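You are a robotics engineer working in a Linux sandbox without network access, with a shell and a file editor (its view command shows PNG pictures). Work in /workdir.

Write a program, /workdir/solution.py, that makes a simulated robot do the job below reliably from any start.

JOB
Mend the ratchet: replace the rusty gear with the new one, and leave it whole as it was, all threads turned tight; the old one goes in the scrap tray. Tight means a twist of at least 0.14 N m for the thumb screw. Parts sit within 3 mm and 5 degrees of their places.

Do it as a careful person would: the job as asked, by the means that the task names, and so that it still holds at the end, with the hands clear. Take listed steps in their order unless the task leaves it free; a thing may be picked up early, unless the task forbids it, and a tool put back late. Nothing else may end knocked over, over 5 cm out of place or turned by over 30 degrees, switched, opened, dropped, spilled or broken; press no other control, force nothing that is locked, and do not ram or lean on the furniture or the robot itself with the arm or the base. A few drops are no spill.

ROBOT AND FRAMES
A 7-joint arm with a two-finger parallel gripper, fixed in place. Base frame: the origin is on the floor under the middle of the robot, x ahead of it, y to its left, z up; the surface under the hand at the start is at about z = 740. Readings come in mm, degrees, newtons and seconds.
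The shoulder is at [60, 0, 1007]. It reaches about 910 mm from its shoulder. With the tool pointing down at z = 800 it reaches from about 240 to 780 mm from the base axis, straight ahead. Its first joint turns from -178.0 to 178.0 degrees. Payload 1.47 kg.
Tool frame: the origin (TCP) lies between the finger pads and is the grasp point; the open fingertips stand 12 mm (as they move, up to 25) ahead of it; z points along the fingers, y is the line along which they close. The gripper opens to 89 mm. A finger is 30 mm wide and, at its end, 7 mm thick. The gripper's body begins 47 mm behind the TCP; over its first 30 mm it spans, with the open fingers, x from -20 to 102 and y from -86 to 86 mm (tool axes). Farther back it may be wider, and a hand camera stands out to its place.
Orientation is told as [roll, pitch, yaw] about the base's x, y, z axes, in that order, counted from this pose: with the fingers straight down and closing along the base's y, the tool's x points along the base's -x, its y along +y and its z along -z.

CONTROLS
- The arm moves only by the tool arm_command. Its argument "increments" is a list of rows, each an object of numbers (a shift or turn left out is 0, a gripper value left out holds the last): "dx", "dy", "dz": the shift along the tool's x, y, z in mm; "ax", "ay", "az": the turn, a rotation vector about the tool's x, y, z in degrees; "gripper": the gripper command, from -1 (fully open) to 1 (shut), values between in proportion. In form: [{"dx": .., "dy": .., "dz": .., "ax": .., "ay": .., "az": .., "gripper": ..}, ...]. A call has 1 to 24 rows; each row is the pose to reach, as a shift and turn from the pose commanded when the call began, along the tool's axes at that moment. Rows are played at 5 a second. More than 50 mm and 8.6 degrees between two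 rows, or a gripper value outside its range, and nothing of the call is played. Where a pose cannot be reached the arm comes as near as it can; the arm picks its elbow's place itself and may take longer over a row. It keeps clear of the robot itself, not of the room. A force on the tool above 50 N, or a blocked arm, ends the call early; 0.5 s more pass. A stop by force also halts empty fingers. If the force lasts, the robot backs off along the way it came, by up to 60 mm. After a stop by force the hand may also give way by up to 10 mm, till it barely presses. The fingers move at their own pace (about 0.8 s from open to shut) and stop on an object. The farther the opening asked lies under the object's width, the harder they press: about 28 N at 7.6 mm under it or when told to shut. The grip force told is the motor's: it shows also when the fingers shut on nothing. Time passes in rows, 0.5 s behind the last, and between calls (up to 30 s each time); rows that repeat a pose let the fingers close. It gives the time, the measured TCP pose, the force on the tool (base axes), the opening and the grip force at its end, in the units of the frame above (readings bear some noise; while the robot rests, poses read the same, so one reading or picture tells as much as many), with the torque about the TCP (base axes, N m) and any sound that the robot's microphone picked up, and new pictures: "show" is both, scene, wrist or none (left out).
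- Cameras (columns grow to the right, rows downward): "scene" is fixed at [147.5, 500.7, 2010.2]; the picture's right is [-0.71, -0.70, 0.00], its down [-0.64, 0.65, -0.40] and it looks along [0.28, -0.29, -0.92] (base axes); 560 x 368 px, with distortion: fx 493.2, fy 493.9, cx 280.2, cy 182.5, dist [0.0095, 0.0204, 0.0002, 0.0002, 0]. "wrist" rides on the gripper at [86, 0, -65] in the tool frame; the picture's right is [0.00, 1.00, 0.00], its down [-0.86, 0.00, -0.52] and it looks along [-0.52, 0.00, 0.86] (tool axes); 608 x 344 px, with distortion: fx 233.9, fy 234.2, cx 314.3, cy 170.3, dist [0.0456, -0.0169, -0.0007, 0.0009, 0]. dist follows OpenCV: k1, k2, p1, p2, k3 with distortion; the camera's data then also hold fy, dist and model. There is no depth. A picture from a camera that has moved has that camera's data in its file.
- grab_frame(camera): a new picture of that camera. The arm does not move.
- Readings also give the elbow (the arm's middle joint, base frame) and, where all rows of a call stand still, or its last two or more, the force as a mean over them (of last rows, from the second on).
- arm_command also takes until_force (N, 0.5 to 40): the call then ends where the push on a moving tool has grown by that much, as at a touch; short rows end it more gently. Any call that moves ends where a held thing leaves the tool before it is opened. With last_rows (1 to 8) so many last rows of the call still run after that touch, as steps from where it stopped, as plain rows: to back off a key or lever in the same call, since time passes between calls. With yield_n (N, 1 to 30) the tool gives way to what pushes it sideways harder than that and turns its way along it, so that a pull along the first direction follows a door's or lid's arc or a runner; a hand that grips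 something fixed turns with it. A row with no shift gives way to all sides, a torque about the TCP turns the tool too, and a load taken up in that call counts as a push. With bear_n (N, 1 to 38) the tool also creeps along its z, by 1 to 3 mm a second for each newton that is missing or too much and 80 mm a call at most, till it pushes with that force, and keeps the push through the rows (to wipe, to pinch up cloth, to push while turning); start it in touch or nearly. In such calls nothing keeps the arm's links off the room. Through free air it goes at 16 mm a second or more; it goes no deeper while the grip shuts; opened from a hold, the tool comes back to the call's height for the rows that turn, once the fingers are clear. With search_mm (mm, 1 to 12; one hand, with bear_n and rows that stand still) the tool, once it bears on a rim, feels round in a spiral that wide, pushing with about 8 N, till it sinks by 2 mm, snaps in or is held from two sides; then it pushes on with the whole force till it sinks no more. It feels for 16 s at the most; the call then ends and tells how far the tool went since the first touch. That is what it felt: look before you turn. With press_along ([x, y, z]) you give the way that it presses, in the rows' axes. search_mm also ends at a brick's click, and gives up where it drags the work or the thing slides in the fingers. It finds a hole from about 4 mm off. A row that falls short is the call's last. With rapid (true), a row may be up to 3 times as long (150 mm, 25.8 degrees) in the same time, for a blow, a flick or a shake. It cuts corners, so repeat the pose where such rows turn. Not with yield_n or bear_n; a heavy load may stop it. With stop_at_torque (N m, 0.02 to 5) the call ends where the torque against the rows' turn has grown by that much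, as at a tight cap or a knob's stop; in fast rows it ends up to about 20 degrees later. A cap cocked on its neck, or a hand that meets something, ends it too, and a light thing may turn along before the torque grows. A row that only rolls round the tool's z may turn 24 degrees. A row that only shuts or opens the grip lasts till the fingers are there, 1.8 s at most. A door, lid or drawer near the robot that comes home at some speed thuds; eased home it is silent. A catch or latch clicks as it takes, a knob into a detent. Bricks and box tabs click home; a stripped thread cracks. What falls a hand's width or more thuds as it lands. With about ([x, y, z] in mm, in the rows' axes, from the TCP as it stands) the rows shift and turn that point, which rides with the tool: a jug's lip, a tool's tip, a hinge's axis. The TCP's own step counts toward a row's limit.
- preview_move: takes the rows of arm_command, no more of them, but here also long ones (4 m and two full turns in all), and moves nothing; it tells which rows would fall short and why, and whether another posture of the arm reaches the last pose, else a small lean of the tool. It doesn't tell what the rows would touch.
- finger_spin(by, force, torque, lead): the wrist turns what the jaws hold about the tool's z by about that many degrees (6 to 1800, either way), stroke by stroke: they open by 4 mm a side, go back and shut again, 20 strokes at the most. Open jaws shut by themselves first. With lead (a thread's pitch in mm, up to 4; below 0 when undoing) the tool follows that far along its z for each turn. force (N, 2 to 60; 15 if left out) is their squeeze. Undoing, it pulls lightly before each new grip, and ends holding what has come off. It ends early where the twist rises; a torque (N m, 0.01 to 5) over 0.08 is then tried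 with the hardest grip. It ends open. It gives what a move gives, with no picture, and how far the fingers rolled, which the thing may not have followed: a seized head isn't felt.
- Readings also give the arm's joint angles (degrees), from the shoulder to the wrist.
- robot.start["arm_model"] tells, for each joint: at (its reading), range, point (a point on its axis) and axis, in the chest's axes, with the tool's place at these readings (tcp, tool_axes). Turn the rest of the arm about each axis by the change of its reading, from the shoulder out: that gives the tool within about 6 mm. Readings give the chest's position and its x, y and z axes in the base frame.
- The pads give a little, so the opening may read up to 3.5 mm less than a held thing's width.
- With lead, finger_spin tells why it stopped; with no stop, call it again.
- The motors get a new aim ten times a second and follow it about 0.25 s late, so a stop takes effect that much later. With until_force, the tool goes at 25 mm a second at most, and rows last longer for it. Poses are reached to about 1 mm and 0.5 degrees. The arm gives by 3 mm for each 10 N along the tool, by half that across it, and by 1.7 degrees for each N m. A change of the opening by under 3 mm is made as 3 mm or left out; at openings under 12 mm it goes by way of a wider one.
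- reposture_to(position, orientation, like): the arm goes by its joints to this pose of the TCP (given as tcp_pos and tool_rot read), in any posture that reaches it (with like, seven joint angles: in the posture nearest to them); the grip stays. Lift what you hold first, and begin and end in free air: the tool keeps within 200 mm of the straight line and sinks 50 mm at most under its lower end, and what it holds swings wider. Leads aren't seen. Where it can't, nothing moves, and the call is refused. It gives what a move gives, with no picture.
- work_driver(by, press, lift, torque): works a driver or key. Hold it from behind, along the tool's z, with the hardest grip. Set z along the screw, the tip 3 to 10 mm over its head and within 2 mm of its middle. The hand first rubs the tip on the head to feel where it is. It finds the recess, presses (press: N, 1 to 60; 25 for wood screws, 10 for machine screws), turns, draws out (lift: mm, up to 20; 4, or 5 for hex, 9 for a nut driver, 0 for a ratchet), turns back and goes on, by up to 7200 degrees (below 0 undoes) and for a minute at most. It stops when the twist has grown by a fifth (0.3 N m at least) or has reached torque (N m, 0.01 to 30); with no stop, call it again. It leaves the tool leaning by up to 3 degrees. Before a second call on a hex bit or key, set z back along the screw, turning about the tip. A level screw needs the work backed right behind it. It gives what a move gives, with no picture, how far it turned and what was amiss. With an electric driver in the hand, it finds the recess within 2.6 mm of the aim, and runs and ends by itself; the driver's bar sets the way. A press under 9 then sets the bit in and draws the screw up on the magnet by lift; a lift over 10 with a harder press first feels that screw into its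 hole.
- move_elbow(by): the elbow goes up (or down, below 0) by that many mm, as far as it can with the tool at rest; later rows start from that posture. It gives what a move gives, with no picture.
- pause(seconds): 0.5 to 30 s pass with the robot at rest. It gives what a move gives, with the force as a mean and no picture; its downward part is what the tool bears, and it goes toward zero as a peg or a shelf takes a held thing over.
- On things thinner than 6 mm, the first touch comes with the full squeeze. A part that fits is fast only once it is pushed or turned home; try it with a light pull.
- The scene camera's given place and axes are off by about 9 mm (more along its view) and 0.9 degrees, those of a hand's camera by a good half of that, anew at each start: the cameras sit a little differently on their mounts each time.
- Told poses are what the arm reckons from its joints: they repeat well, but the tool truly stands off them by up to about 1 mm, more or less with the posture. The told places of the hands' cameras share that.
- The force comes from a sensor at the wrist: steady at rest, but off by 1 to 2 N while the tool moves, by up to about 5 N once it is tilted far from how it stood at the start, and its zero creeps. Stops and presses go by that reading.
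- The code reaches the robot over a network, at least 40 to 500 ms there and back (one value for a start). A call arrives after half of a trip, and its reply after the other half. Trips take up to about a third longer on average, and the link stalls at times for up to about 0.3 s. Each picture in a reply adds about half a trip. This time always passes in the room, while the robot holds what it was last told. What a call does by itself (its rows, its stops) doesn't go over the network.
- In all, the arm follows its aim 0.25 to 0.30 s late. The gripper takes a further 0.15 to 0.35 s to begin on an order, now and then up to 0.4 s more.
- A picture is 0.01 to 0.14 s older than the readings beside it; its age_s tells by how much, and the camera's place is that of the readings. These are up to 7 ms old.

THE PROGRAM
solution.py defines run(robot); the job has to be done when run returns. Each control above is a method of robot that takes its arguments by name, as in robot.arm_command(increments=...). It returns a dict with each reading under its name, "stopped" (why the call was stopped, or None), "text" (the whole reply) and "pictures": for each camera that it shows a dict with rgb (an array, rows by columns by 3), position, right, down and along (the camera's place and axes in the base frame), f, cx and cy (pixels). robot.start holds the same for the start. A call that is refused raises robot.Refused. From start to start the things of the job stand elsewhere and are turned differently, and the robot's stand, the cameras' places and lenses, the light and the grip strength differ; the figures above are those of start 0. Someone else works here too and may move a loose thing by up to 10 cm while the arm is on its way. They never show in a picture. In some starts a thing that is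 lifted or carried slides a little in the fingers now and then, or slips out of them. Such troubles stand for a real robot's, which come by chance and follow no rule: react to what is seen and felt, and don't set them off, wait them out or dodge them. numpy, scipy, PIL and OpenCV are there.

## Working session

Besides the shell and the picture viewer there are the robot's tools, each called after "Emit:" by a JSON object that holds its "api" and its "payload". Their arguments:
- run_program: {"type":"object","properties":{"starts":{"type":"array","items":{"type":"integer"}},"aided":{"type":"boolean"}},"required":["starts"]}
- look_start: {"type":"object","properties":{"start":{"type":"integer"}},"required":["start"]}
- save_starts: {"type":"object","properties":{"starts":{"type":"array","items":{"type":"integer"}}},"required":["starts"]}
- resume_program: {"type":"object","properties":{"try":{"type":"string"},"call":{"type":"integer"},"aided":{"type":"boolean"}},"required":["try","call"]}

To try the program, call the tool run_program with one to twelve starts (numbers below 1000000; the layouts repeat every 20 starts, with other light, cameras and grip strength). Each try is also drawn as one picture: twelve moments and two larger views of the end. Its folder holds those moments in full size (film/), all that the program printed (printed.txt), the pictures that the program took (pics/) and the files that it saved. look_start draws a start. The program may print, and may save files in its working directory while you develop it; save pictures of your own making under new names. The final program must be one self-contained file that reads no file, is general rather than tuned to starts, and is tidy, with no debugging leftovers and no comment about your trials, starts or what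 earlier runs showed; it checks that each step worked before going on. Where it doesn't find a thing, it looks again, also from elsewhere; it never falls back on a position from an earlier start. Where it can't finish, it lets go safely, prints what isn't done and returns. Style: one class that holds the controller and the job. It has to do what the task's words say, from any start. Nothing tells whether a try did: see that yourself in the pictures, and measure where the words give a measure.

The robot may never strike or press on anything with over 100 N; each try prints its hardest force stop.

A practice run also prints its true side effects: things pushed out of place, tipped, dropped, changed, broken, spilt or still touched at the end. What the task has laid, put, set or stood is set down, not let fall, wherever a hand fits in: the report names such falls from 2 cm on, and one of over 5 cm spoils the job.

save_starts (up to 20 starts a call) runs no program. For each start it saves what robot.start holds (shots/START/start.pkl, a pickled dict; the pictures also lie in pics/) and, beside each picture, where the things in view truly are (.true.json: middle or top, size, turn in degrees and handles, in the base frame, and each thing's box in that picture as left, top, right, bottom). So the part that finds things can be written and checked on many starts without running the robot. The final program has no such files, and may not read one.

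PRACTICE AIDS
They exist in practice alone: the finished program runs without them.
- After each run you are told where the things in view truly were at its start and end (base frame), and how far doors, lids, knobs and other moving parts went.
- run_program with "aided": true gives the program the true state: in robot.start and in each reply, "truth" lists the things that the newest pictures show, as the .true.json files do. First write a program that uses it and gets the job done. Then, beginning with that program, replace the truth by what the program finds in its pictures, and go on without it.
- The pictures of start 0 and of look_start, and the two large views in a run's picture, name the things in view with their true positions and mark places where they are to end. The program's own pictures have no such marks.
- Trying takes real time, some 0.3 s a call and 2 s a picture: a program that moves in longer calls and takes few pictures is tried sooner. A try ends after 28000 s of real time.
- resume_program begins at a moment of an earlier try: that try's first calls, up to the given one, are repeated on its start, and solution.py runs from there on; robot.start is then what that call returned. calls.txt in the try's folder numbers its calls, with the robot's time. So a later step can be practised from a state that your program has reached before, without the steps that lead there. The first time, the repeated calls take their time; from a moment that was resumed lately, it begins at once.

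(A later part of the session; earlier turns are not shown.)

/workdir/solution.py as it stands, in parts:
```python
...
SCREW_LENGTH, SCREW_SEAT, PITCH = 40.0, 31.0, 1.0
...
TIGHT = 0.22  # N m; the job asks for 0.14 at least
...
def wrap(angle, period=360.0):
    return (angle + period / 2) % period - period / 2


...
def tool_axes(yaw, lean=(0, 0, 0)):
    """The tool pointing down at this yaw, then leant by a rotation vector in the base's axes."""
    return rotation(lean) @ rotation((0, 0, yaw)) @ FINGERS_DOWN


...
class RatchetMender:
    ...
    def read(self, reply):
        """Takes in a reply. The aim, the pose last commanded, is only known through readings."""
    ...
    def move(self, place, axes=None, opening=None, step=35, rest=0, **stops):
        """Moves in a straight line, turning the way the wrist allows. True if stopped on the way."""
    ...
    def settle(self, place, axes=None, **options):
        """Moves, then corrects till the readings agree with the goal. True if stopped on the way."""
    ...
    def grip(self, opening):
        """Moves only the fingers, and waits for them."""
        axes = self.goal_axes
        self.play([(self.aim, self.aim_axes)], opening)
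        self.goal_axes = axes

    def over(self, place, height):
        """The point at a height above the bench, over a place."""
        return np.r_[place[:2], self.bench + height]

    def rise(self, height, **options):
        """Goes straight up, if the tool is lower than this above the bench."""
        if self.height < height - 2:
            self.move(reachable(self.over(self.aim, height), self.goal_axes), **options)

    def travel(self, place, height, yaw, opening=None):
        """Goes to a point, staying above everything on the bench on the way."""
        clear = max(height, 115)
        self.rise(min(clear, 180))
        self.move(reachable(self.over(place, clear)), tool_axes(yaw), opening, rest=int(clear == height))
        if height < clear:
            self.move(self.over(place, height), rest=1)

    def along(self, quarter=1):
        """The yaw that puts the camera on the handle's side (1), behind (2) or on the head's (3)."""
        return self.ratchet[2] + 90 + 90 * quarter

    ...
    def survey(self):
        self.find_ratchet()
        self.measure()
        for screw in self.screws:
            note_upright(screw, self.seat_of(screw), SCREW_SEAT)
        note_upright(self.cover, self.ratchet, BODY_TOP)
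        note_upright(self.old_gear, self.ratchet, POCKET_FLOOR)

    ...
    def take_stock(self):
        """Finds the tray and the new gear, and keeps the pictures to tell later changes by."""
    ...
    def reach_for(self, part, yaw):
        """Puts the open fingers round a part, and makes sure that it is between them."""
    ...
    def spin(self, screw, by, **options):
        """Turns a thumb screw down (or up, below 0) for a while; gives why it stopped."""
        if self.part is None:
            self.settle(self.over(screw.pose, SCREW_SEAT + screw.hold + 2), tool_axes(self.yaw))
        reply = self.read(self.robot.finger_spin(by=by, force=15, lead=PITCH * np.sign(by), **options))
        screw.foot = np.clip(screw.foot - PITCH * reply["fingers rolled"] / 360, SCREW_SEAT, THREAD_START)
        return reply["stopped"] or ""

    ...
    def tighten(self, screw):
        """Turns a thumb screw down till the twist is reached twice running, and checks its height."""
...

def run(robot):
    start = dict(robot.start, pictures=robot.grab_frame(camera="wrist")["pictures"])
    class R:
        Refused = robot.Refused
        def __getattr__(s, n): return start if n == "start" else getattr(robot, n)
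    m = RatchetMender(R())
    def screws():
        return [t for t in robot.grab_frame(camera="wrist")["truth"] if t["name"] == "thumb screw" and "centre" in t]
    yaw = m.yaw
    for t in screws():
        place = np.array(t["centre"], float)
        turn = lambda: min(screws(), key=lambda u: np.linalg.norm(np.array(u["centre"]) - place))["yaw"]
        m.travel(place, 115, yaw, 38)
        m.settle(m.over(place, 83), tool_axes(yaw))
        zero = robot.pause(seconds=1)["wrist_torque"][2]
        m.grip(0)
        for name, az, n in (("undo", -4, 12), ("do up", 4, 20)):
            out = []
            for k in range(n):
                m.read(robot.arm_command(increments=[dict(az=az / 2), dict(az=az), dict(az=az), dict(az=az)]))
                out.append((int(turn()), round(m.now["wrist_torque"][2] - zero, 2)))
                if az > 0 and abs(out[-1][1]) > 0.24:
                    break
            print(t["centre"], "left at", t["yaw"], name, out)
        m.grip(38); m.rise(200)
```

Emit:
{"api": "resume_program", "payload": {"try": "031_start120", "call": 334, "aided": true}}

```text
start 120: the program ran to its end; ended at 1229 s after 142 calls; force stops 0; side effects: none; picture: runs/034_start120/film.png
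truly, at the start (base frame, mm): new gear middle [524.0, 116.0, 767.0], turned 5.0 degrees; cover plate middle [630.0, 183.0, 785.0], turned -90.0 degrees; thumb screw middle [630.0, 232.0, 791.0], turned -90.0 degrees; thumb screw middle [630.0, 138.0, 791.0], turned -90.0 degrees; rusty gear middle [630.0, 190.0, 786.0], turned -90.0 degrees; scrap tray top [462.0, 342.0, 744.0], turned 152.0 degrees; scrap tray middle [462.0, 342.0, 752.0], turned 152.0 degrees
truly, at the end (base frame, mm): new gear middle [629.0, 189.0, 786.0], turned 0.0 degrees; cover plate middle [629.0, 182.0, 785.0], turned -90.0 degrees; thumb screw middle [629.0, 232.0, 791.0], turned -1.0 degrees; thumb screw middle [630.0, 138.0, 791.0], turned -163.0 degrees; rusty gear middle [461.0, 340.0, 771.0], turned -90.0 degrees; scrap tray top [462.0, 342.0, 744.0], turned 152.0 degrees; ratchet body middle [630.0, 16.0, 765.0], turned -90.0 degrees; ratchet leaflet middle [826.0, 39.0, 873.0], turned -92.0 degrees; scrap tray middle [462.0, 342.0, 752.0], turned 152.0 degrees
[629.0, 232.0, 791.0] left at -1.0 undo [(-1, -0.06), (-1, -0.07), (0, -0.04), (0, -0.08), (1, -0.06), (1, -0.07), (2, -0.07), (2, -0.03), (2, -0.07), (3, -0.11), (3, -0.06), (4, -0.05)]
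[629.0, 232.0, 791.0] left at -1.0 do up [(4, 0.1), (4, 0.08), (3, 0.12), (3, 0.12), (3, 0.13), (2, 0.13), (2, 0.1), (2, 0.12), (2, 0.11), (1, 0.17), (1, 0.13), (1, 0.14), (1, 0.09), (1, 0.1), (0, 0.12), (0, 0.13), (0, 0.11), (0, 0.17), (-1, 0.1), (-1, 0.13)]
[630.0, 138.0, 791.0] left at -161.0 undo [(-160, -0.08), (-160, -0.08), (-159, -0.08), (-155, -0.09), (-151, -0.04), (-147, -0.03), (-144, -0.03), (-139, -0.03), (-135, -0.02), (-131, -0.03), (-127, -0.03), (-123, -0.02)]
[630.0, 138.0, 791.0] left at -161.0 do up [(-127, -0.01), (-131, 0.01), (-134, 0.0), (-138, 0.01), (-142, 0.02), (-146, 0.03), (-150, 0.05), (-153, 0.09), (-155, 0.06), (-158, 0.11), (-160, 0.11), (-160, 0.11), (-161, 0.05), (-161, 0.07), (-161, 0.06), (-161, 0.14), (-162, 0.08), (-162, 0.08), (-163, 0.1), (-163, 0.1)]
```

```bash
cd /workdir && cat > probe3.py <<'E'


def run(robot):
    start = dict(robot.start, pictures=robot.grab_frame(camera="wrist")["pictures"])
    class R:
        Refused = robot.Refused
        def __getattr__(s, n): return start if n == "start" else getattr(robot, n)
    m = RatchetMender(R())
    def screws():
        return [t for t in robot.grab_frame(camera="wrist")["truth"] if t["name"] == "thumb screw" and "centre" in t]
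    yaw = m.yaw
    for t in screws():
        place = np.array(t["centre"], float)
        turn = lambda: min(screws(), key=lambda u: np.linalg.norm(np.array(u["centre"]) - place))["yaw"]
        def home():
            m.grip(38); m.settle(m.over(place, 83), tool_axes(yaw))
        m.travel(place, 115, yaw, 38)
        home()
        print("screw", t["centre"], "left at", t["yaw"], {k: v for k, v in t.items() if k not in ("centre", "box", "size", "name")})
        r = m.read(robot.finger_spin(by=-45, force=40)); print(" loosened to", turn(), r["stopped"])
        for T in (0.03, 0.06, 0.09, 0.12, 0.14, 0.16, 0.18):
            home(); m.grip(0)
            for _ in range(3):
                r = m.read(robot.arm_command(increments=[dict(az=1.0 * (k + 1)) for k in range(24)], stop_at_torque=T))
                if r["stopped"]: break
            print("  slow", T, "stopped" if r["stopped"] else "no stop", "angle", turn(), "grip", r["gripper_force"], "T", r["wrist_torque"][2])
        home()
        r = m.read(robot.finger_spin(by=-45, force=40)); print(" loosened to", turn(), r["stopped"])
        for T in (0.1, 0.14, 0.14, 0.18, 0.22, 0.22, 0.26, 0.3, 0.3, 0.35, 0.4, 0.5):
            home()
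            r = m.read(robot.finger_spin(by=360, force=15, lead=1, torque=T))
            print("  spin", T, "angle", turn(), "rolled", r["fingers rolled"], (r["stopped"] or "")[:50], [l for l in r["text"].split("\n") if "crack" in l or "sound" in l])
        m.grip(38); m.rise(200)
E
python3 - <<'E'
s=open('/workdir/final_031.py').read()
s=s[:s.index('\n\ndef run(robot)')]
open('/workdir/solution.py','w').write(s+open('/workdir/probe3.py').read())
E
python3 -c "import solution"
```

```text
(no output)
```

Emit:
{"api": "resume_program", "payload": {"try": "031_start120", "call": 334, "aided": true}}

```text
start 120: the program ran to its end; ended at 1986 s after 240 calls; force stops 0; side effects: none; picture: runs/035_start120/film.png
truly, at the start (base frame, mm): new gear middle [524.0, 116.0, 767.0], turned 5.0 degrees; cover plate middle [630.0, 183.0, 785.0], turned -90.0 degrees; thumb screw middle [630.0, 232.0, 791.0], turned -90.0 degrees; thumb screw middle [630.0, 138.0, 791.0], turned -90.0 degrees; rusty gear middle [630.0, 190.0, 786.0], turned -90.0 degrees; scrap tray top [462.0, 342.0, 744.0], turned 152.0 degrees; scrap tray middle [462.0, 342.0, 752.0], turned 152.0 degrees
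truly, at the end (base frame, mm): new gear middle [629.0, 189.0, 786.0], turned 1.0 degrees; cover plate middle [629.0, 182.0, 785.0], turned -90.0 degrees; thumb screw middle [630.0, 232.0, 791.0], turned -12.0 degrees; thumb screw middle [630.0, 138.0, 791.0], turned -176.0 degrees; rusty gear middle [461.0, 340.0, 771.0], turned -90.0 degrees; scrap tray top [462.0, 342.0, 744.0], turned 152.0 degrees; ratchet body middle [630.0, 16.0, 765.0], turned -90.0 degrees; ratchet leaflet middle [826.0, 39.0, 873.0], turned -92.0 degrees; scrap tray middle [462.0, 342.0, 752.0], turned 152.0 degrees
sened to -1.0 it turns too hard, or the strokes slip, at about 0.22 N m
  slow 0.03 stopped angle -1.0 grip 21.4 T -0.04
  slow 0.06 stopped angle -1.0 grip 20.6 T -0.08
  slow 0.09 stopped angle 0.0 grip 20.7 T -0.09
  slow 0.12 stopped angle 0.0 grip 20.9 T -0.11
  slow 0.14 stopped angle 0.0 grip 21.0 T 0.01
  slow 0.16 stopped angle 0.0 grip 20.7 T -0.11
  slow 0.18 stopped angle -1.0 grip 20.6 T -0.01
 loosened to -1.0 it turns too hard, or the strokes slip, at about 0.22 N m
  spin 0.1 angle 0.0 rolled 0.0 the twist at the wrist rose to the torque asked fo []
  spin 0.14 angle 0.0 rolled 11.0 the twist at the wrist rose to the torque asked fo []
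  spin 0.14 angle 0.0 rolled 0.0 the twist at the wrist rose to the torque asked fo []
  spin 0.18 angle 0.0 rolled 2.0 the twist at the wrist rose to the torque asked fo []
  spin 0.22 angle -1.0 rolled 84.0 the twist at the wrist rose to the torque asked fo []
  spin 0.22 angle -4.0 rolled 360.0  []
  spin 0.26 angle -6.0 rolled 360.0  []
  spin 0.3 angle -8.0 rolled 360.0  []
  spin 0.3 angle -9.0 rolled 360.0  []
  spin 0.35 angle -10.0 rolled 360.0  []
  spin 0.4 angle -11.0 rolled 360.0  []
  spin 0.5 angle -12.0 rolled 360.0  []
screw [630.0, 138.0, 791.0] left at -161.0 {'yaw': -161.0, 'tilt': 0, 'foot_top_z': [771.0, 811.0]}
 loosened to -157.0 it turns too hard, or the strokes slip, at about 0.22 N m
  slow 0.03 stopped angle -157.0 grip 20.6 T -0.08
  slow 0.06 stopped angle -157.0 grip 21.0 T -0.12
  slow 0.09 stopped angle -156.0 grip 21.0 T -0.06
  slow 0.12 stopped angle -156.0 grip 20.6 T -0.08
  slow 0.14 stopped angle -155.0 grip 20.8 T -0.08
  slow 0.16 stopped angle -156.0 grip 20.4 T 0.01
  slow 0.18 stopped angle -158.0 grip 21.6 T 0.02
 loosened to -123.0 None
  spin 0.1 angle -151.0 rolled 21.0 the twist at the wrist rose to the torque asked fo []
  spin 0.14 angle -153.0 rolled 2.0 the twist at the wrist rose to the torque asked fo []
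  spin 0.14 angle -154.0 rolled 2.0 the twist at the wrist rose to the torque asked fo []
  spin 0.18 angle -158.0 rolled 2.0 the twist at the wrist rose to the torque asked fo []
  spin 0.22 angle -161.0 rolled 1.0 the twist at the wrist rose to the torque asked fo []
  spin 0.22 angle -163.0 rolled 360.0  []
  spin 0.26 angle -167.0 rolled 360.0  []
  spin 0.3 angle -170.0 rolled 360.0  []
  spin 0.3 angle -172.0 rolled 360.0  []
  spin 0.35 angle -173.0 rolled 360.0  []
  spin 0.4 angle -175.0 rolled 360.0  []
  spin 0.5 angle -176.0 rolled 360.0  []
```

```bash
cd /workdir && cat > probe4.py <<'E'


def run(robot):
    m = RatchetMender(robot)
    m.survey(); m.take_stock()
    for screw in m.screws:
        def turn():
            ts = [t for t in robot.grab_frame(camera="wrist")["truth"] if t["name"] == "thumb screw" and "centre" in t]
            return min(ts, key=lambda u: np.linalg.norm(np.array(u["centre"][:2]) - screw.pose[:2]))["yaw"]
        m.reach_for(screw, m.along())
        a = turn()
        why = m.spin(screw, -200)
        b = turn()
        out = []
        for T in (0.05, 0.14, 0.14):
            m.grip(38); m.settle(m.over(screw.pose, 83), tool_axes(m.along()))
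            m.spin(screw, 720, torque=T); out.append((T, turn()))
        m.spin(screw, -200)
        screw.foot = 32
        m.rise(115)
        m.tighten(screw)
        m.grip(0); g = m.now["gripper_force"]
        print("was", a, "loosened", b, why[:30], out, "tightened", turn(), "grip", g)
E
python3 - <<'E'
s=open('/workdir/final_031.py').read()
s=s[:s.index('\n\ndef run(robot)')]
open('/workdir/solution.py','w').write(s+open('/workdir/probe4.py').read())
E
python3 -c "import solution"
```

```text
(no output)
```

Emit:
{"api": "run_program", "payload": {"starts": [120,113,68,63,61,73], "aided": true}}

```text
start 120: the program ran to its end; ended at 424 s after 162 calls; force stops 0; side effects: none; picture: runs/036_start120/film.png
truly, at the start (base frame, mm): new gear middle [524.0, 116.0, 767.0], turned 5.0 degrees; cover plate middle [630.0, 183.0, 785.0], turned -90.0 degrees; thumb screw middle [630.0, 232.0, 791.0], turned -90.0 degrees; thumb screw middle [630.0, 138.0, 791.0], turned -90.0 degrees; rusty gear middle [630.0, 190.0, 786.0], turned -90.0 degrees; scrap tray top [462.0, 342.0, 744.0], turned 152.0 degrees; scrap tray middle [462.0, 342.0, 752.0], turned 152.0 degrees
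truly, at the end (base frame, mm): new gear middle [524.0, 116.0, 767.0], turned 5.0 degrees; cover plate middle [630.0, 183.0, 785.0], turned -90.0 degrees; thumb screw middle [630.0, 232.0, 791.0], turned -108.0 degrees; thumb screw middle [630.0, 138.0, 791.0], turned -104.0 degrees; rusty gear middle [629.0, 190.0, 786.0], turned -89.0 degrees; scrap tray top [462.0, 342.0, 744.0], turned 152.0 degrees; ratchet body middle [630.0, 17.0, 765.0], turned -90.0 degrees; scrap tray middle [462.0, 342.0, 752.0], turned 152.0 degrees; ratchet leaflet middle [826.0, 39.0, 873.0], turned -92.0 degrees; yellow t-shirt middle [673.0, 630.0, 772.0], its own corners (two of the hem, then the upper outer ends) [[594.0, 625.0, 741.0], [666.0, 634.0, 741.0], [722.0, 531.0, 741.0], [618.0, 706.0, 741.0]], the middle of its top edge [756.0, 607.0, 745.0], 20% lying open
was -90.0 loosened 110.0  [(0.05, -90.0), (0.14, -94.0), (0.14, -103.0)] tightened -104.0 grip 17.0
was -90.0 loosened 110.0  [(0.05, -90.0), (0.14, -94.0), (0.14, -104.0)] tightened -108.0 grip 17.0

start 113: the program ran to its end; ended at 479 s after 164 calls; force stops 0; side effects: none; picture: runs/036_start113/film.png
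truly, at the start (base frame, mm): new gear middle [485.0, 332.0, 767.0], turned -117.0 degrees; cover plate middle [630.0, 83.0, 785.0], turned -90.0 degrees; thumb screw middle [630.0, 132.0, 791.0], turned -90.0 degrees; thumb screw middle [630.0, 38.0, 791.0], turned -90.0 degrees; rusty gear middle [630.0, 90.0, 786.0], turned -90.0 degrees; scrap tray top [658.0, 250.0, 744.0], turned 72.0 degrees
truly, at the end (base frame, mm): new gear middle [485.0, 332.0, 767.0], turned -117.0 degrees; cover plate middle [630.0, 83.0, 785.0], turned -90.0 degrees; thumb screw middle [630.0, 132.0, 791.0], turned -108.0 degrees; thumb screw middle [630.0, 38.0, 791.0], turned -108.0 degrees; rusty gear middle [629.0, 90.0, 786.0], turned -89.0 degrees; scrap tray top [658.0, 250.0, 744.0], turned 72.0 degrees; scrap tray middle [658.0, 250.0, 752.0], turned 72.0 degrees; ratchet body middle [630.0, -83.0, 765.0], turned -90.0 degrees; ratchet leaflet middle [869.0, 0.0, 873.0], turned -86.0 degrees; yellow t-shirt middle [673.0, 530.0, 772.0], its own corners (two of the hem, then the upper outer ends) [[594.0, 525.0, 741.0], [666.0, 534.0, 741.0], [722.0, 431.0, 741.0], [618.0, 606.0, 741.0]], the middle of its top edge [756.0, 507.0, 745.0], 20% lying open
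was -90.0 loosened 110.0  [(0.05, -90.0), (0.14, -95.0), (0.14, -104.0)] tightened -108.0 grip 20.8
was -90.0 loosened 110.0  [(0.05, -92.0), (0.14, -103.0), (0.14, -105.0)] tightened -108.0 grip 20.1

start 68: the program ran to its end; ended at 493 s after 153 calls; force stops 0; side effects: none; picture: runs/036_start68/film.png
truly, at the start (base frame, mm): new gear middle [617.0, 196.0, 767.0], turned -112.0 degrees; cover plate middle [680.0, 33.0, 785.0], turned -90.0 degrees; thumb screw middle [680.0, 82.0, 791.0], turned -90.0 degrees; thumb screw middle [680.0, -12.0, 791.0], turned -90.0 degrees; rusty gear middle [680.0, 40.0, 786.0], turned -90.0 degrees; scrap tray top [730.0, 240.0, 744.0], turned -90.0 degrees; ratchet body middle [680.0, -133.0, 765.0], turned -90.0 degrees
truly, at the end (base frame, mm): new gear middle [617.0, 196.0, 767.0], turned -112.0 degrees; cover plate middle [680.0, 33.0, 785.0], turned -90.0 degrees; thumb screw middle [680.0, 82.0, 791.0], turned -109.0 degrees; thumb screw middle [680.0, -12.0, 791.0], turned -108.0 degrees; rusty gear middle [679.0, 40.0, 786.0], turned -89.0 degrees; scrap tray top [730.0, 240.0, 744.0], turned -90.0 degrees; scrap tray middle [730.0, 240.0, 752.0], turned -90.0 degrees; ratchet body middle [680.0, -133.0, 765.0], turned -90.0 degrees; ratchet leaflet middle [910.0, 76.0, 873.0], turned -87.0 degrees; yellow t-shirt middle [723.0, 480.0, 772.0], its own corners (two of the hem, then the upper outer ends) [[644.0, 475.0, 741.0], [716.0, 484.0, 741.0], [772.0, 381.0, 741.0], [668.0, 556.0, 741.0]], the middle of its top edge [806.0, 457.0, 745.0], 20% lying open
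was -90.0 loosened 110.0  [(0.05, -96.0), (0.14, -103.0), (0.14, -104.0)] tightened -108.0 grip 17.3
was -90.0 loosened 110.0  [(0.05, -95.0), (0.14, -103.0), (0.14, -104.0)] tightened -109.0 grip 17.4

start 63: the program ran to its end; ended at 644 s after 183 calls; force stops 0; side effects: none; picture: runs/036_start63/film.png
truly, at the start (base frame, mm): new gear middle [505.0, 154.0, 767.0], turned 48.0 degrees; cover plate middle [630.0, 82.0, 785.0], turned -90.0 degrees; thumb screw middle [630.0, 132.0, 791.0], turned -90.0 degrees; thumb screw middle [630.0, 38.0, 791.0], turned -90.0 degrees; rusty gear middle [630.0, 90.0, 786.0], turned -90.0 degrees; scrap tray top [680.0, 290.0, 744.0], turned -90.0 degrees
truly, at the end (base frame, mm): new gear middle [505.0, 154.0, 767.0], turned 48.0 degrees; cover plate middle [630.0, 82.0, 785.0], turned -90.0 degrees; thumb screw middle [630.0, 132.0, 791.0], turned -117.0 degrees; thumb screw middle [630.0, 38.0, 791.0], turned -102.0 degrees; rusty gear middle [630.0, 89.0, 786.0], turned -90.0 degrees; scrap tray top [680.0, 290.0, 744.0], turned -90.0 degrees; scrap tray middle [680.0, 290.0, 752.0], turned -90.0 degrees; ratchet body middle [630.0, -84.0, 765.0], turned -90.0 degrees; ratchet leaflet middle [875.0, -40.0, 873.0], turned -88.0 degrees; yellow t-shirt middle [673.0, 529.0, 772.0], its own corners (two of the hem, then the upper outer ends) [[594.0, 525.0, 741.0], [666.0, 533.0, 741.0], [722.0, 431.0, 741.0], [618.0, 606.0, 741.0]], the middle of its top edge [757.0, 507.0, 745.0], 20% lying open
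was -90.0 loosened 110.0  [(0.05, -88.0), (0.14, -97.0), (0.14, -102.0)] tightened -102.0 grip 19.7
was -90.0 loosened 110.0  [(0.05, -94.0), (0.14, -102.0), (0.14, -103.0)] tightened -117.0 grip 20.5

start 61: the program ran to its end; ended at 433 s after 154 calls; force stops 0; side effects: none; picture: runs/036_start61/film.png
truly, at the start (base frame, mm): new gear middle [484.0, 71.0, 767.0], turned 70.0 degrees; cover plate middle [680.0, -67.0, 785.0], turned -90.0 degrees; thumb screw middle [680.0, -18.0, 791.0], turned -90.0 degrees; thumb screw middle [680.0, -112.0, 791.0], turned -90.0 degrees; rusty gear middle [680.0, -60.0, 786.0], turned -90.0 degrees; scrap tray top [730.0, 140.0, 744.0], turned -90.0 degrees
truly, at the end (base frame, mm): new gear middle [484.0, 71.0, 767.0], turned 70.0 degrees; cover plate middle [680.0, -67.0, 785.0], turned -90.0 degrees; thumb screw middle [680.0, -18.0, 791.0], turned -110.0 degrees; thumb screw middle [680.0, -112.0, 791.0], turned -109.0 degrees; rusty gear middle [680.0, -60.0, 786.0], turned -90.0 degrees; scrap tray top [730.0, 140.0, 744.0], turned -90.0 degrees; scrap tray middle [730.0, 140.0, 752.0], turned -90.0 degrees; ratchet body middle [680.0, -233.0, 765.0], turned -90.0 degrees; ratchet leaflet middle [872.0, -170.0, 873.0], turned -91.0 degrees; yellow t-shirt middle [723.0, 380.0, 772.0], its own corners (two of the hem, then the upper outer ends) [[644.0, 375.0, 741.0], [716.0, 384.0, 741.0], [772.0, 281.0, 741.0], [668.0, 456.0, 741.0]], the middle of its top edge [806.0, 357.0, 745.0], 20% lying open
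was -90.0 loosened 110.0  [(0.05, -90.0), (0.14, -97.0), (0.14, -103.0)] tightened -109.0 grip 19.9
was -90.0 loosened 110.0  [(0.05, -94.0), (0.14, -105.0), (0.14, -105.0)] tightened -110.0 grip 19.3

start 73: the program ran to its end; ended at 457 s after 163 calls; force stops 0; side effects: none; picture: runs/036_start73/film.png
truly, at the start (base frame, mm): new gear middle [485.0, 332.0, 767.0], turned -117.0 degrees; cover plate middle [630.0, 83.0, 785.0], turned -90.0 degrees; thumb screw middle [630.0, 132.0, 791.0], turned -90.0 degrees; thumb screw middle [630.0, 38.0, 791.0], turned -90.0 degrees; rusty gear middle [630.0, 90.0, 786.0], turned -90.0 degrees; scrap tray top [658.0, 250.0, 744.0], turned 72.0 degrees
truly, at the end (base frame, mm): new gear middle [485.0, 332.0, 767.0], turned -117.0 degrees; cover plate middle [630.0, 83.0, 785.0], turned -90.0 degrees; thumb screw middle [630.0, 132.0, 791.0], turned -110.0 degrees; thumb screw middle [630.0, 38.0, 791.0], turned -114.0 degrees; rusty gear middle [629.0, 90.0, 786.0], turned -89.0 degrees; scrap tray top [658.0, 250.0, 744.0], turned 72.0 degrees; scrap tray middle [658.0, 250.0, 752.0], turned 72.0 degrees; ratchet body middle [630.0, -83.0, 765.0], turned -90.0 degrees; ratchet leaflet middle [869.0, 0.0, 873.0], turned -86.0 degrees; yellow t-shirt middle [673.0, 530.0, 772.0], its own corners (two of the hem, then the upper outer ends) [[594.0, 525.0, 741.0], [666.0, 534.0, 741.0], [722.0, 431.0, 741.0], [618.0, 606.0, 741.0]], the middle of its top edge [756.0, 507.0, 745.0], 20% lying open
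was -90.0 loosened 110.0  [(0.05, -91.0), (0.14, -102.0), (0.14, -101.0)] tightened -114.0 grip 19.2
was -90.0 loosened 110.0  [(0.05, -90.0), (0.14, -99.0), (0.14, -102.0)] tightened -110.0 grip 20.5
```

```bash
cd /workdir && for r in runs/02[3678]_* runs/030_*; do echo "$(grep -o 'w1[89]\.[0-9]/[0-9.]*' $r/log.txt | cut -d/ -f2 | sort -n | awk '{a[NR]=$1} END{print a[int(NR/2)]}') ${r#runs/}"; done | sort -n | awk 'NR<=5 || NR>=38' | tr '\n' ';'; cat > probe5.py <<'E'


def run(robot):
    m = RatchetMender(robot)
    m.survey(); m.take_stock()
    for screw, plan in zip(m.screws, ([(0.22, 360)] * 2 + [(0.3, 360)] * 3 + [(0.4, 360)] * 2 + [(1.0, 1800)] * 3, [(0.3, 360)] * 4 + [(0.35, 360)] * 2)):
        def turn():
            ts = [t for t in robot.grab_frame(camera="wrist")["truth"] if t["name"] == "thumb screw" and "centre" in t]
            return min(ts, key=lambda u: np.linalg.norm(np.array(u["centre"][:2]) - screw.pose[:2]))["yaw"]
        m.reach_for(screw, m.along())
        m.spin(screw, -100)
        out = []
        for T, by in plan:
            why = m.spin(screw, by, torque=T); r = m.now
            snd = [l for l in r["text"].split("\n") if "crack" in l or "sound" in l or "hear" in l]
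            why = "T" if "torque asked" in why else why[-25:]
            m.grip(38); m.settle(m.over(screw.pose, 83), tool_axes(m.along()))
            out.append(f"{T}:{turn():.0f}/r{r['fingers rolled']:.0f}{why}{snd or ''}")
        print(*out)
        m.rise(115)
E
python3 - <<'E'
s=open('/workdir/final_031.py').read()
s=s[:s.index('\n\ndef run(robot)')]
open('/workdir/solution.py','w').write(s+open('/workdir/probe5.py').read())
E
python3 -c "import solution"
```

```text
20.8 026_start68;21.0 028_start81;21.0 030_start86;21.8 023_start22;21.8 028_start85;27.9 028_start82;28.0 026_start71;28.0 028_start76;28.0 030_start80;28.0 030_start84;28.0 030_start87;28.1 027_start79;
```

Emit:
{"api": "run_program", "payload": {"starts": [71,76,68,63,86,79], "aided": true}}

```text
start 71: the program ran to its end; ended at 800 s after 183 calls; force stops 0; side effects: none; picture: runs/037_start71/film.png
truly, at the start (base frame, mm): new gear middle [497.0, 44.0, 767.0], turned -33.0 degrees; cover plate middle [630.0, -18.0, 785.0], turned -90.0 degrees; thumb screw middle [630.0, 32.0, 791.0], turned -90.0 degrees; thumb screw middle [630.0, -62.0, 791.0], turned -90.0 degrees; rusty gear middle [630.0, -10.0, 786.0], turned -90.0 degrees; scrap tray top [680.0, 190.0, 744.0], turned -90.0 degrees; ratchet body middle [630.0, -183.0, 765.0], turned -90.0 degrees
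truly, at the end (base frame, mm): new gear middle [497.0, 44.0, 767.0], turned -33.0 degrees; cover plate middle [630.0, -18.0, 785.0], turned -90.0 degrees; thumb screw middle [630.0, 32.0, 791.0], turned -121.0 degrees; thumb screw middle [630.0, -62.0, 791.0], turned -121.0 degrees; rusty gear middle [630.0, -11.0, 786.0], turned -92.0 degrees; scrap tray top [680.0, 190.0, 744.0], turned -90.0 degrees; scrap tray middle [680.0, 190.0, 752.0], turned -90.0 degrees; ratchet body middle [630.0, -184.0, 765.0], turned -90.0 degrees; ratchet leaflet middle [854.0, -152.0, 873.0], turned -94.0 degrees; yellow t-shirt middle [673.0, 429.0, 772.0], its own corners (two of the hem, then the upper outer ends) [[594.0, 425.0, 741.0], [666.0, 433.0, 741.0], [722.0, 331.0, 741.0], [618.0, 506.0, 741.0]], the middle of its top edge [757.0, 407.0, 745.0], 20% lying open
0.22:-106/r119T 0.22:-106/r1T 0.3:-108/r103s slip, at about 0.26 N m 0.3:-112/r360 0.3:-114/r154s slip, at about 0.26 N m 0.4:-115/r144s slip, at about 0.25 N m 0.4:-116/r280s slip, at about 0.27 N m 1.0:-118/r640 1.0:-120/r640 1.0:-121/r652s slip, at about 0.30 N m
0.3:-109/r131s slip, at about 0.26 N m 0.3:-112/r290T 0.3:-115/r360 0.3:-118/r360 0.35:-120/r360 0.35:-121/r360

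start 76: the program ran to its end; ended at 828 s after 185 calls; force stops 0; side effects: none; picture: runs/037_start76/film.png
truly, at the start (base frame, mm): new gear middle [729.0, 158.0, 767.0], turned -12.0 degrees; cover plate middle [630.0, 83.0, 785.0], turned -90.0 degrees; thumb screw middle [630.0, 132.0, 791.0], turned -90.0 degrees; thumb screw middle [630.0, 38.0, 791.0], turned -90.0 degrees; rusty gear middle [630.0, 90.0, 786.0], turned -90.0 degrees; scrap tray top [637.0, 273.0, 744.0], turned -178.0 degrees; ratchet body middle [630.0, -83.0, 765.0], turned -90.0 degrees
truly, at the end (base frame, mm): new gear middle [729.0, 158.0, 767.0], turned -12.0 degrees; cover plate middle [630.0, 82.0, 785.0], turned -90.0 degrees; thumb screw middle [630.0, 132.0, 791.0], turned -117.0 degrees; thumb screw middle [630.0, 38.0, 791.0], turned -124.0 degrees; rusty gear middle [629.0, 89.0, 786.0], turned -88.0 degrees; scrap tray top [637.0, 273.0, 744.0], turned -178.0 degrees; scrap tray middle [637.0, 273.0, 752.0], turned -178.0 degrees; ratchet body middle [630.0, -84.0, 765.0], turned -90.0 degrees; ratchet leaflet middle [882.0, 113.0, 873.0], turned -90.0 degrees; yellow t-shirt middle [673.0, 530.0, 772.0], its own corners (two of the hem, then the upper outer ends) [[594.0, 525.0, 741.0], [666.0, 534.0, 741.0], [722.0, 431.0, 741.0], [618.0, 606.0, 741.0]], the middle of its top edge [756.0, 507.0, 745.0], 20% lying open
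0.22:-108/r126T 0.22:-108/r1T 0.3:-110/r93T 0.3:-111/r102T 0.3:-115/r360 0.4:-116/r153s slip, at about 0.28 N m 0.4:-118/r319s slip, at about 0.29 N m 1.0:-120/r461s slip, at about 0.32 N m 1.0:-122/r641s slip, at about 0.39 N m 1.0:-124/r810
0.3:-109/r139s slip, at about 0.28 N m 0.3:-113/r360 0.3:-111/r320s slip, at about 0.29 N m 0.3:-111/r360 0.35:-114/r360 0.35:-117/r360

start 68: the program ran to its end; ended at 787 s after 177 calls; force stops 0; side effects: none; picture: runs/037_start68/film.png
truly, at the start (base frame, mm): new gear middle [617.0, 196.0, 767.0], turned -112.0 degrees; cover plate middle [680.0, 33.0, 785.0], turned -90.0 degrees; thumb screw middle [680.0, 82.0, 791.0], turned -90.0 degrees; thumb screw middle [680.0, -12.0, 791.0], turned -90.0 degrees; rusty gear middle [680.0, 40.0, 786.0], turned -90.0 degrees; scrap tray top [730.0, 240.0, 744.0], turned -90.0 degrees; ratchet body middle [680.0, -133.0, 765.0], turned -90.0 degrees
truly, at the end (base frame, mm): new gear middle [617.0, 196.0, 767.0], turned -112.0 degrees; cover plate middle [680.0, 32.0, 785.0], turned -90.0 degrees; thumb screw middle [680.0, 82.0, 791.0], turned -118.0 degrees; thumb screw middle [680.0, -12.0, 791.0], turned -121.0 degrees; rusty gear middle [680.0, 40.0, 786.0], turned -90.0 degrees; scrap tray top [730.0, 240.0, 744.0], turned -90.0 degrees; scrap tray middle [730.0, 240.0, 752.0], turned -90.0 degrees; ratchet body middle [680.0, -134.0, 765.0], turned -90.0 degrees; ratchet leaflet middle [910.0, 76.0, 873.0], turned -87.0 degrees; yellow t-shirt middle [723.0, 480.0, 772.0], its own corners (two of the hem, then the upper outer ends) [[644.0, 475.0, 741.0], [716.0, 484.0, 741.0], [772.0, 381.0, 741.0], [668.0, 556.0, 741.0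]], the middle of its top edge [806.0, 457.0, 745.0], 20% lying open
0.22:-105/r113T 0.22:-109/r360 0.3:-112/r320s slip, at about 0.28 N m 0.3:-113/r118s slip, at about 0.25 N m 0.3:-114/r154s slip, at about 0.23 N m 0.4:-115/r154s slip, at about 0.28 N m 0.4:-116/r129s slip, at about 0.29 N m 1.0:-119/r990 1.0:-120/r698 1.0:-121/r282s slip, at about 0.30 N m
0.3:-106/r140s slip, at about 0.26 N m 0.3:-111/r360 0.3:-113/r360 0.3:-115/r360 0.35:-117/r360 0.35:-118/r360

start 63: the program ran to its end; ended at 904 s after 200 calls; force stops 0; side effects: none; picture: runs/037_start63/film.png
truly, at the start (base frame, mm): new gear middle [505.0, 154.0, 767.0], turned 48.0 degrees; cover plate middle [630.0, 82.0, 785.0], turned -90.0 degrees; thumb screw middle [630.0, 132.0, 791.0], turned -90.0 degrees; thumb screw middle [630.0, 38.0, 791.0], turned -90.0 degrees; rusty gear middle [630.0, 90.0, 786.0], turned -90.0 degrees; scrap tray top [680.0, 290.0, 744.0], turned -90.0 degrees
truly, at the end (base frame, mm): new gear middle [505.0, 154.0, 767.0], turned 48.0 degrees; cover plate middle [630.0, 82.0, 785.0], turned -90.0 degrees; thumb screw middle [630.0, 131.0, 791.0], turned -116.0 degrees; thumb screw middle [630.0, 37.0, 791.0], turned -123.0 degrees; rusty gear middle [630.0, 89.0, 786.0], turned -92.0 degrees; scrap tray top [680.0, 290.0, 744.0], turned -90.0 degrees; scrap tray middle [680.0, 290.0, 752.0], turned -90.0 degrees; ratchet body middle [630.0, -84.0, 765.0], turned -90.0 degrees; ratchet leaflet middle [875.0, -40.0, 873.0], turned -88.0 degrees; yellow t-shirt middle [673.0, 529.0, 772.0], its own corners (two of the hem, then the upper outer ends) [[594.0, 525.0, 741.0], [666.0, 533.0, 741.0], [722.0, 431.0, 741.0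], [618.0, 606.0, 741.0]], the middle of its top edge [757.0, 507.0, 745.0], 20% lying open
0.22:-108/r256T 0.22:-111/r313T 0.3:-113/r230s slip, at about 0.24 N m 0.3:-114/r153s slip, at about 0.29 N m 0.3:-115/r360 0.4:-117/r360 0.4:-118/r360 1.0:-120/r990 1.0:-121/r877 1.0:-123/r990
0.3:-106/r140s slip, at about 0.24 N m 0.3:-109/r360 0.3:-111/r360 0.3:-113/r360 0.35:-115/r360 0.35:-116/r360

start 86: the program ran to its end; ended at 800 s after 186 calls; force stops 0; side effects: none; picture: runs/037_start86/film.png
truly, at the start (base frame, mm): new gear middle [519.0, 190.0, 767.0], turned 131.0 degrees; cover plate middle [630.0, 33.0, 785.0], turned -90.0 degrees; thumb screw middle [630.0, 82.0, 791.0], turned -90.0 degrees; thumb screw middle [630.0, -12.0, 791.0], turned -90.0 degrees; rusty gear middle [630.0, 40.0, 786.0], turned -90.0 degrees; scrap tray top [680.0, 240.0, 744.0], turned -90.0 degrees; ratchet body middle [630.0, -133.0, 765.0], turned -90.0 degrees
truly, at the end (base frame, mm): new gear middle [519.0, 190.0, 767.0], turned 131.0 degrees; cover plate middle [630.0, 32.0, 785.0], turned -90.0 degrees; thumb screw middle [630.0, 82.0, 791.0], turned -110.0 degrees; thumb screw middle [630.0, -12.0, 791.0], turned -116.0 degrees; rusty gear middle [630.0, 39.0, 786.0], turned -89.0 degrees; scrap tray top [680.0, 240.0, 744.0], turned -90.0 degrees; scrap tray middle [680.0, 240.0, 752.0], turned -90.0 degrees; ratchet body middle [630.0, -134.0, 765.0], turned -90.0 degrees; ratchet leaflet middle [876.0, -54.0, 873.0], turned -91.0 degrees; yellow t-shirt middle [673.0, 480.0, 772.0], its own corners (two of the hem, then the upper outer ends) [[594.0, 475.0, 741.0], [666.0, 484.0, 741.0], [722.0, 381.0, 741.0], [618.0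, 556.0, 741.0]], the middle of its top edge [756.0, 457.0, 745.0], 20% lying open
0.22:-103/r106T 0.22:-106/r360 0.3:-109/r360 0.3:-111/r360 0.3:-112/r165s slip, at about 0.21 N m 0.4:-114/r360 0.4:-115/r281s slip, at about 0.23 N m 1.0:-115/r113s slip, at about 0.30 N m 1.0:-116/r473s slip, at about 0.21 N m 1.0:-116/r113s slip, at about 0.24 N m
0.3:-105/r224s slip, at about 0.21 N m 0.3:-101/r103s slip, at about 0.23 N m 0.3:-105/r360 0.3:-108/r360 0.35:-109/r103s slip, at about 0.27 N m 0.35:-110/r103s slip, at about 0.20 N m

start 79: the program ran to its end; ended at 746 s after 178 calls; force stops 0; side effects: none; picture: runs/037_start79/film.png
truly, at the start (base frame, mm): new gear middle [426.0, -314.0, 767.0], turned 145.0 degrees; cover plate middle [504.0, -458.0, 785.0], turned -135.0 degrees; thumb screw middle [539.0, -423.0, 791.0], turned -135.0 degrees; thumb screw middle [472.0, -489.0, 791.0], turned -135.0 degrees; rusty gear middle [509.0, -453.0, 786.0], turned -135.0 degrees; scrap tray top [640.0, -339.0, 744.0], turned 83.0 degrees; ratchet body middle [386.0, -575.0, 765.0], turned -135.0 degrees
truly, at the end (base frame, mm): new gear middle [426.0, -314.0, 767.0], turned 145.0 degrees; cover plate middle [504.0, -458.0, 785.0], turned -135.0 degrees; thumb screw middle [539.0, -423.0, 791.0], turned -160.0 degrees; thumb screw middle [472.0, -489.0, 791.0], turned -169.0 degrees; rusty gear middle [509.0, -453.0, 786.0], turned -134.0 degrees; scrap tray top [640.0, -339.0, 744.0], turned 83.0 degrees; scrap tray middle [640.0, -339.0, 752.0], turned 83.0 degrees; ratchet body middle [386.0, -575.0, 765.0], turned -135.0 degrees; ratchet leaflet middle [556.0, -733.0, 873.0], turned -138.0 degrees; yellow t-shirt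 middle [850.0, -173.0, 772.0], its own corners (two of the hem, then the upper outer ends) [[791.0, -120.0, 741.0], [848.0, -165.0, 741.0], [815.0, -277.0, 741.0], [866.0, -79.0, 741.0]], the middle of its top edge [893.0, -247.0, 745.0], 20% lying open
0.22:-152/r113T 0.22:-152/r1T 0.3:-156/r140T 0.3:-159/r130T 0.3:-162/r360 0.4:-164/r93s slip, at about 0.35 N m 0.4:-165/r276T 1.0:-168/r990 1.0:-169/r282s slip, at about 0.40 N m 1.0:-170/r101s slip, at about 0.41 N m
0.3:-156/r115T 0.3:-154/r360 0.3:-154/r360 0.3:-158/r360 0.35:-157/r360 0.35:-160/r360
```

```bash
cd /workdir && cat > probe6.py <<'E'


def run(robot):
    m = RatchetMender(robot)
    m.survey(); m.take_stock()
    for screw in m.screws:
        def turn():
            ts = [t for t in robot.grab_frame(camera="wrist")["truth"] if t["name"] == "thumb screw" and "centre" in t]
            return wrap(m.ratchet[2] - min(ts, key=lambda u: np.linalg.norm(np.array(u["centre"][:2]) - screw.pose[:2]))["yaw"])
        for F, T in ((60, 0.4), (15, 0.4)):
            m.reach_for(screw, m.along())
            for _ in range(6):
                m.settle(m.over(screw.pose, 83), tool_axes(m.yaw))
                m.read(robot.finger_spin(by=-150, force=60, lead=-1))
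                if abs(turn() - 15) > 40: break
            out = [f"F{F} from {turn():.0f}"]
            for f, t, by in [(15, 0.22, 1800)] + [(F, T, 360)] * 4:
                m.settle(m.over(screw.pose, 83), tool_axes(m.yaw))
                r = m.read(robot.finger_spin(by=by, force=f, lead=1, torque=t)); why = r["stopped"] or ""
                snd = [l for l in r["text"].split("\n") if "crack" in l or "sound" in l or "hear" in l]
                why = "T" if "torque asked" in why else why[-9:-4]
                out.append(f"{turn():.0f}/r{r['fingers rolled']:.0f}{why}{snd or ''} |")
            print(*out)
            m.rise(115)
E
python3 - <<'E'
s=open('/workdir/final_031.py').read()
s=s[:s.index('\n\ndef run(robot)')]
open('/workdir/solution.py','w').write(s+open('/workdir/probe6.py').read())
E
python3 -c "import solution"
```

```text
(no output)
```

Emit:
{"api": "run_program", "payload": {"starts": [86,68,81,76], "aided": true}}

```text
start 86: the program ran to its end; ended at 994 s after 197 calls; force stops 0; side effects: none; picture: runs/038_start86/film.png
truly, at the start (base frame, mm): new gear middle [519.0, 190.0, 767.0], turned 131.0 degrees; cover plate middle [630.0, 33.0, 785.0], turned -90.0 degrees; thumb screw middle [630.0, 82.0, 791.0], turned -90.0 degrees; thumb screw middle [630.0, -12.0, 791.0], turned -90.0 degrees; rusty gear middle [630.0, 40.0, 786.0], turned -90.0 degrees; scrap tray top [680.0, 240.0, 744.0], turned -90.0 degrees; ratchet body middle [630.0, -133.0, 765.0], turned -90.0 degrees
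truly, at the end (base frame, mm): new gear middle [519.0, 190.0, 767.0], turned 131.0 degrees; cover plate middle [630.0, 33.0, 785.0], turned -90.0 degrees; thumb screw middle [630.0, 82.0, 791.0], turned -109.0 degrees; thumb screw middle [630.0, -12.0, 791.0], turned -112.0 degrees; rusty gear middle [630.0, 40.0, 786.0], turned -90.0 degrees; scrap tray top [680.0, 240.0, 744.0], turned -90.0 degrees; scrap tray middle [680.0, 240.0, 752.0], turned -90.0 degrees; ratchet body middle [630.0, -133.0, 765.0], turned -90.0 degrees; ratchet leaflet middle [876.0, -54.0, 873.0], turned -91.0 degrees; yellow t-shirt middle [673.0, 480.0, 772.0], its own corners (two of the hem, then the upper outer ends) [[594.0, 475.0, 741.0], [666.0, 484.0, 741.0], [722.0, 381.0, 741.0], [618.0, 556.0, 741.0]], the middle of its top edge [756.0, 457.0, 745.0], 20% lying open
F60 from -150 15/r304T | 17/r360 | 19/r360 | 21/r360 | 22/r360 |
F15 from -36 16/r450T | 18/r360 | 19/r208 0.27 | 21/r189 0.23 | 22/r360 |
F60 from -150 10/r254T | 16/r360 | 18/r360 | 20/r360 | 21/r360 |
F15 from -146 14/r162T | 11/r249 0.21 | 11/r113 0.23 | 16/r320 0.20 | 19/r360 |

start 68: the program ran to its end; ended at 918 s after 191 calls; force stops 0; side effects: none; picture: runs/038_start68/film.png
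truly, at the start (base frame, mm): new gear middle [617.0, 196.0, 767.0], turned -112.0 degrees; cover plate middle [680.0, 33.0, 785.0], turned -90.0 degrees; thumb screw middle [680.0, 82.0, 791.0], turned -90.0 degrees; thumb screw middle [680.0, -12.0, 791.0], turned -90.0 degrees; rusty gear middle [680.0, 40.0, 786.0], turned -90.0 degrees; scrap tray top [730.0, 240.0, 744.0], turned -90.0 degrees; ratchet body middle [680.0, -133.0, 765.0], turned -90.0 degrees
truly, at the end (base frame, mm): new gear middle [617.0, 196.0, 767.0], turned -112.0 degrees; cover plate middle [680.0, 33.0, 785.0], turned -90.0 degrees; thumb screw middle [680.0, 82.0, 791.0], turned -115.0 degrees; thumb screw middle [680.0, -12.0, 791.0], turned -111.0 degrees; rusty gear middle [680.0, 40.0, 786.0], turned -90.0 degrees; scrap tray top [730.0, 240.0, 744.0], turned -90.0 degrees; scrap tray middle [730.0, 240.0, 752.0], turned -90.0 degrees; ratchet body middle [680.0, -133.0, 765.0], turned -90.0 degrees; ratchet leaflet middle [910.0, 76.0, 873.0], turned -87.0 degrees; yellow t-shirt middle [723.0, 480.0, 772.0], its own corners (two of the hem, then the upper outer ends) [[644.0, 475.0, 741.0], [716.0, 484.0, 741.0], [772.0, 381.0, 741.0], [668.0, 556.0, 741.0]], the middle of its top edge [806.0, 457.0, 745.0], 20% lying open
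F60 from -150 13/r243T | 17/r360 | 20/r360 | 22/r360 | 23/r360 |
F15 from -59 7/r117 0.20 | 13/r199 0.26 | 17/r183 0.21 | 20/r360 | 22/r147 0.26 |
F60 from -150 16/r169T | 19/r360 | 21/r360 | 24/r360 | 25/r360 |
F15 from -61 16/r88T | 20/r360 | 22/r360 | 24/r360 | 25/r360 |

start 81: the program ran to its end; ended at 1033 s after 200 calls; force stops 0; side effects: none; picture: runs/038_start81/film.png
truly, at the start (base frame, mm): new gear middle [484.0, 71.0, 767.0], turned 70.0 degrees; cover plate middle [680.0, -67.0, 785.0], turned -90.0 degrees; thumb screw middle [680.0, -18.0, 791.0], turned -90.0 degrees; thumb screw middle [680.0, -112.0, 791.0], turned -90.0 degrees; rusty gear middle [680.0, -60.0, 786.0], turned -90.0 degrees; scrap tray top [730.0, 140.0, 744.0], turned -90.0 degrees
truly, at the end (base frame, mm): new gear middle [484.0, 71.0, 767.0], turned 70.0 degrees; cover plate middle [679.0, -67.0, 785.0], turned -90.0 degrees; thumb screw middle [679.0, -17.0, 791.0], turned -106.0 degrees; thumb screw middle [679.0, -111.0, 791.0], turned -114.0 degrees; rusty gear middle [680.0, -60.0, 786.0], turned -91.0 degrees; scrap tray top [730.0, 140.0, 744.0], turned -90.0 degrees; scrap tray middle [730.0, 140.0, 752.0], turned -90.0 degrees; ratchet body middle [679.0, -233.0, 765.0], turned -90.0 degrees; ratchet leaflet middle [872.0, -170.0, 873.0], turned -91.0 degrees; yellow t-shirt middle [723.0, 380.0, 772.0], its own corners (two of the hem, then the upper outer ends) [[644.0, 375.0, 741.0], [716.0, 384.0, 741.0], [772.0, 281.0, 741.0], [668.0, 456.0, 741.0]], the middle of its top edge [806.0, 357.0, 745.0], 20% lying open
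F60 from -151 14/r156T | 18/r360 | 20/r360 | 22/r360 | 24/r360 |
F15 from -121 15/r138T | 18/r360 | 20/r360 | 22/r360 | 23/r192 0.26 |
F60 from -151 16/r206T | 20/r360 | 22/r360 | 24/r360 | 25/r360 |
F15 from -54 15/r74T | 19/r360 | 14/r199 0.25 | 15/r360 | 15/r360 |

start 76: the program ran to its end; ended at 941 s after 193 calls; force stops 0; side effects: none; picture: runs/038_start76/film.png
truly, at the start (base frame, mm): new gear middle [729.0, 158.0, 767.0], turned -12.0 degrees; cover plate middle [630.0, 83.0, 785.0], turned -90.0 degrees; thumb screw middle [630.0, 132.0, 791.0], turned -90.0 degrees; thumb screw middle [630.0, 38.0, 791.0], turned -90.0 degrees; rusty gear middle [630.0, 90.0, 786.0], turned -90.0 degrees; scrap tray top [637.0, 273.0, 744.0], turned -178.0 degrees; ratchet body middle [630.0, -83.0, 765.0], turned -90.0 degrees
truly, at the end (base frame, mm): new gear middle [729.0, 158.0, 767.0], turned -12.0 degrees; cover plate middle [630.0, 82.0, 785.0], turned -90.0 degrees; thumb screw middle [630.0, 132.0, 791.0], turned -119.0 degrees; thumb screw middle [630.0, 38.0, 791.0], turned -118.0 degrees; rusty gear middle [630.0, 90.0, 786.0], turned -90.0 degrees; scrap tray top [637.0, 273.0, 744.0], turned -178.0 degrees; scrap tray middle [637.0, 273.0, 752.0], turned -178.0 degrees; ratchet body middle [630.0, -84.0, 765.0], turned -90.0 degrees; ratchet leaflet middle [882.0, 113.0, 873.0], turned -90.0 degrees; yellow t-shirt middle [673.0, 530.0, 772.0], its own corners (two of the hem, then the upper outer ends) [[594.0, 525.0, 741.0], [666.0, 534.0, 741.0], [722.0, 431.0, 741.0], [618.0, 606.0, 741.0]], the middle of its top edge [756.0, 507.0, 745.0], 20% lying open
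F60 from -150 18/r170T | 21/r360 | 23/r360 | 26/r360 | 28/r360 |
F15 from -162 15/r180T | 21/r240 0.28 | 25/r360 | 27/r360 | 29/r360 |
F60 from -150 17/r164T | 22/r360 | 25/r360 | 27/r360 | 29/r360 |
F15 from -27 14/r36T | 22/r360 | 24/r173 0.28 | 27/r360 | 29/r360 |
```

```bash
cd /workdir && cat > probe7.py <<'E'


def run(robot):
    m = RatchetMender(robot)
    m.survey(); m.take_stock()
    for screw in m.screws:
        def turn():
            ts = [t for t in robot.grab_frame(camera="wrist")["truth"] if t["name"] == "thumb screw" and "centre" in t]
            return wrap(m.ratchet[2] - min(ts, key=lambda u: np.linalg.norm(np.array(u["centre"][:2]) - screw.pose[:2]))["yaw"])
        m.reach_for(screw, m.along())
        m.spin(screw, -150)
        m.spin(screw, 1800, torque=TIGHT)
        out = [f"first {turn():.0f} own:"]
        for k in range(6):
            m.grip(screw.width + 12)
            m.settle(m.over(screw.pose, SCREW_SEAT + screw.hold + 2), tool_axes(m.along() + 140))
            m.grip(0)
            m.move(m.aim, tool_axes(m.along() - 30))
            T = m.now["wrist_torque"][2]
            m.grip(screw.width + 12)
            out.append(f"{turn():.0f}({T})")
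        out.append("spin:")
        for k in range(12):
            m.settle(m.over(screw.pose, 83), tool_axes(m.yaw))
            r = m.read(robot.finger_spin(by=360, force=60, lead=1, torque=0.4)); why = r["stopped"] or ""
            out.append(f"{turn():.0f}{'T' if 'torque asked' in why else why[-9:-4]}")
        print(*out)
        m.rise(115)
E
python3 - <<'E'
s=open('/workdir/final_031.py').read()
s=s[:s.index('\n\ndef run(robot)')]
open('/workdir/solution.py','w').write(s+open('/workdir/probe7.py').read())
E
python3 -c "import solution"
```

```text
(no output)
```

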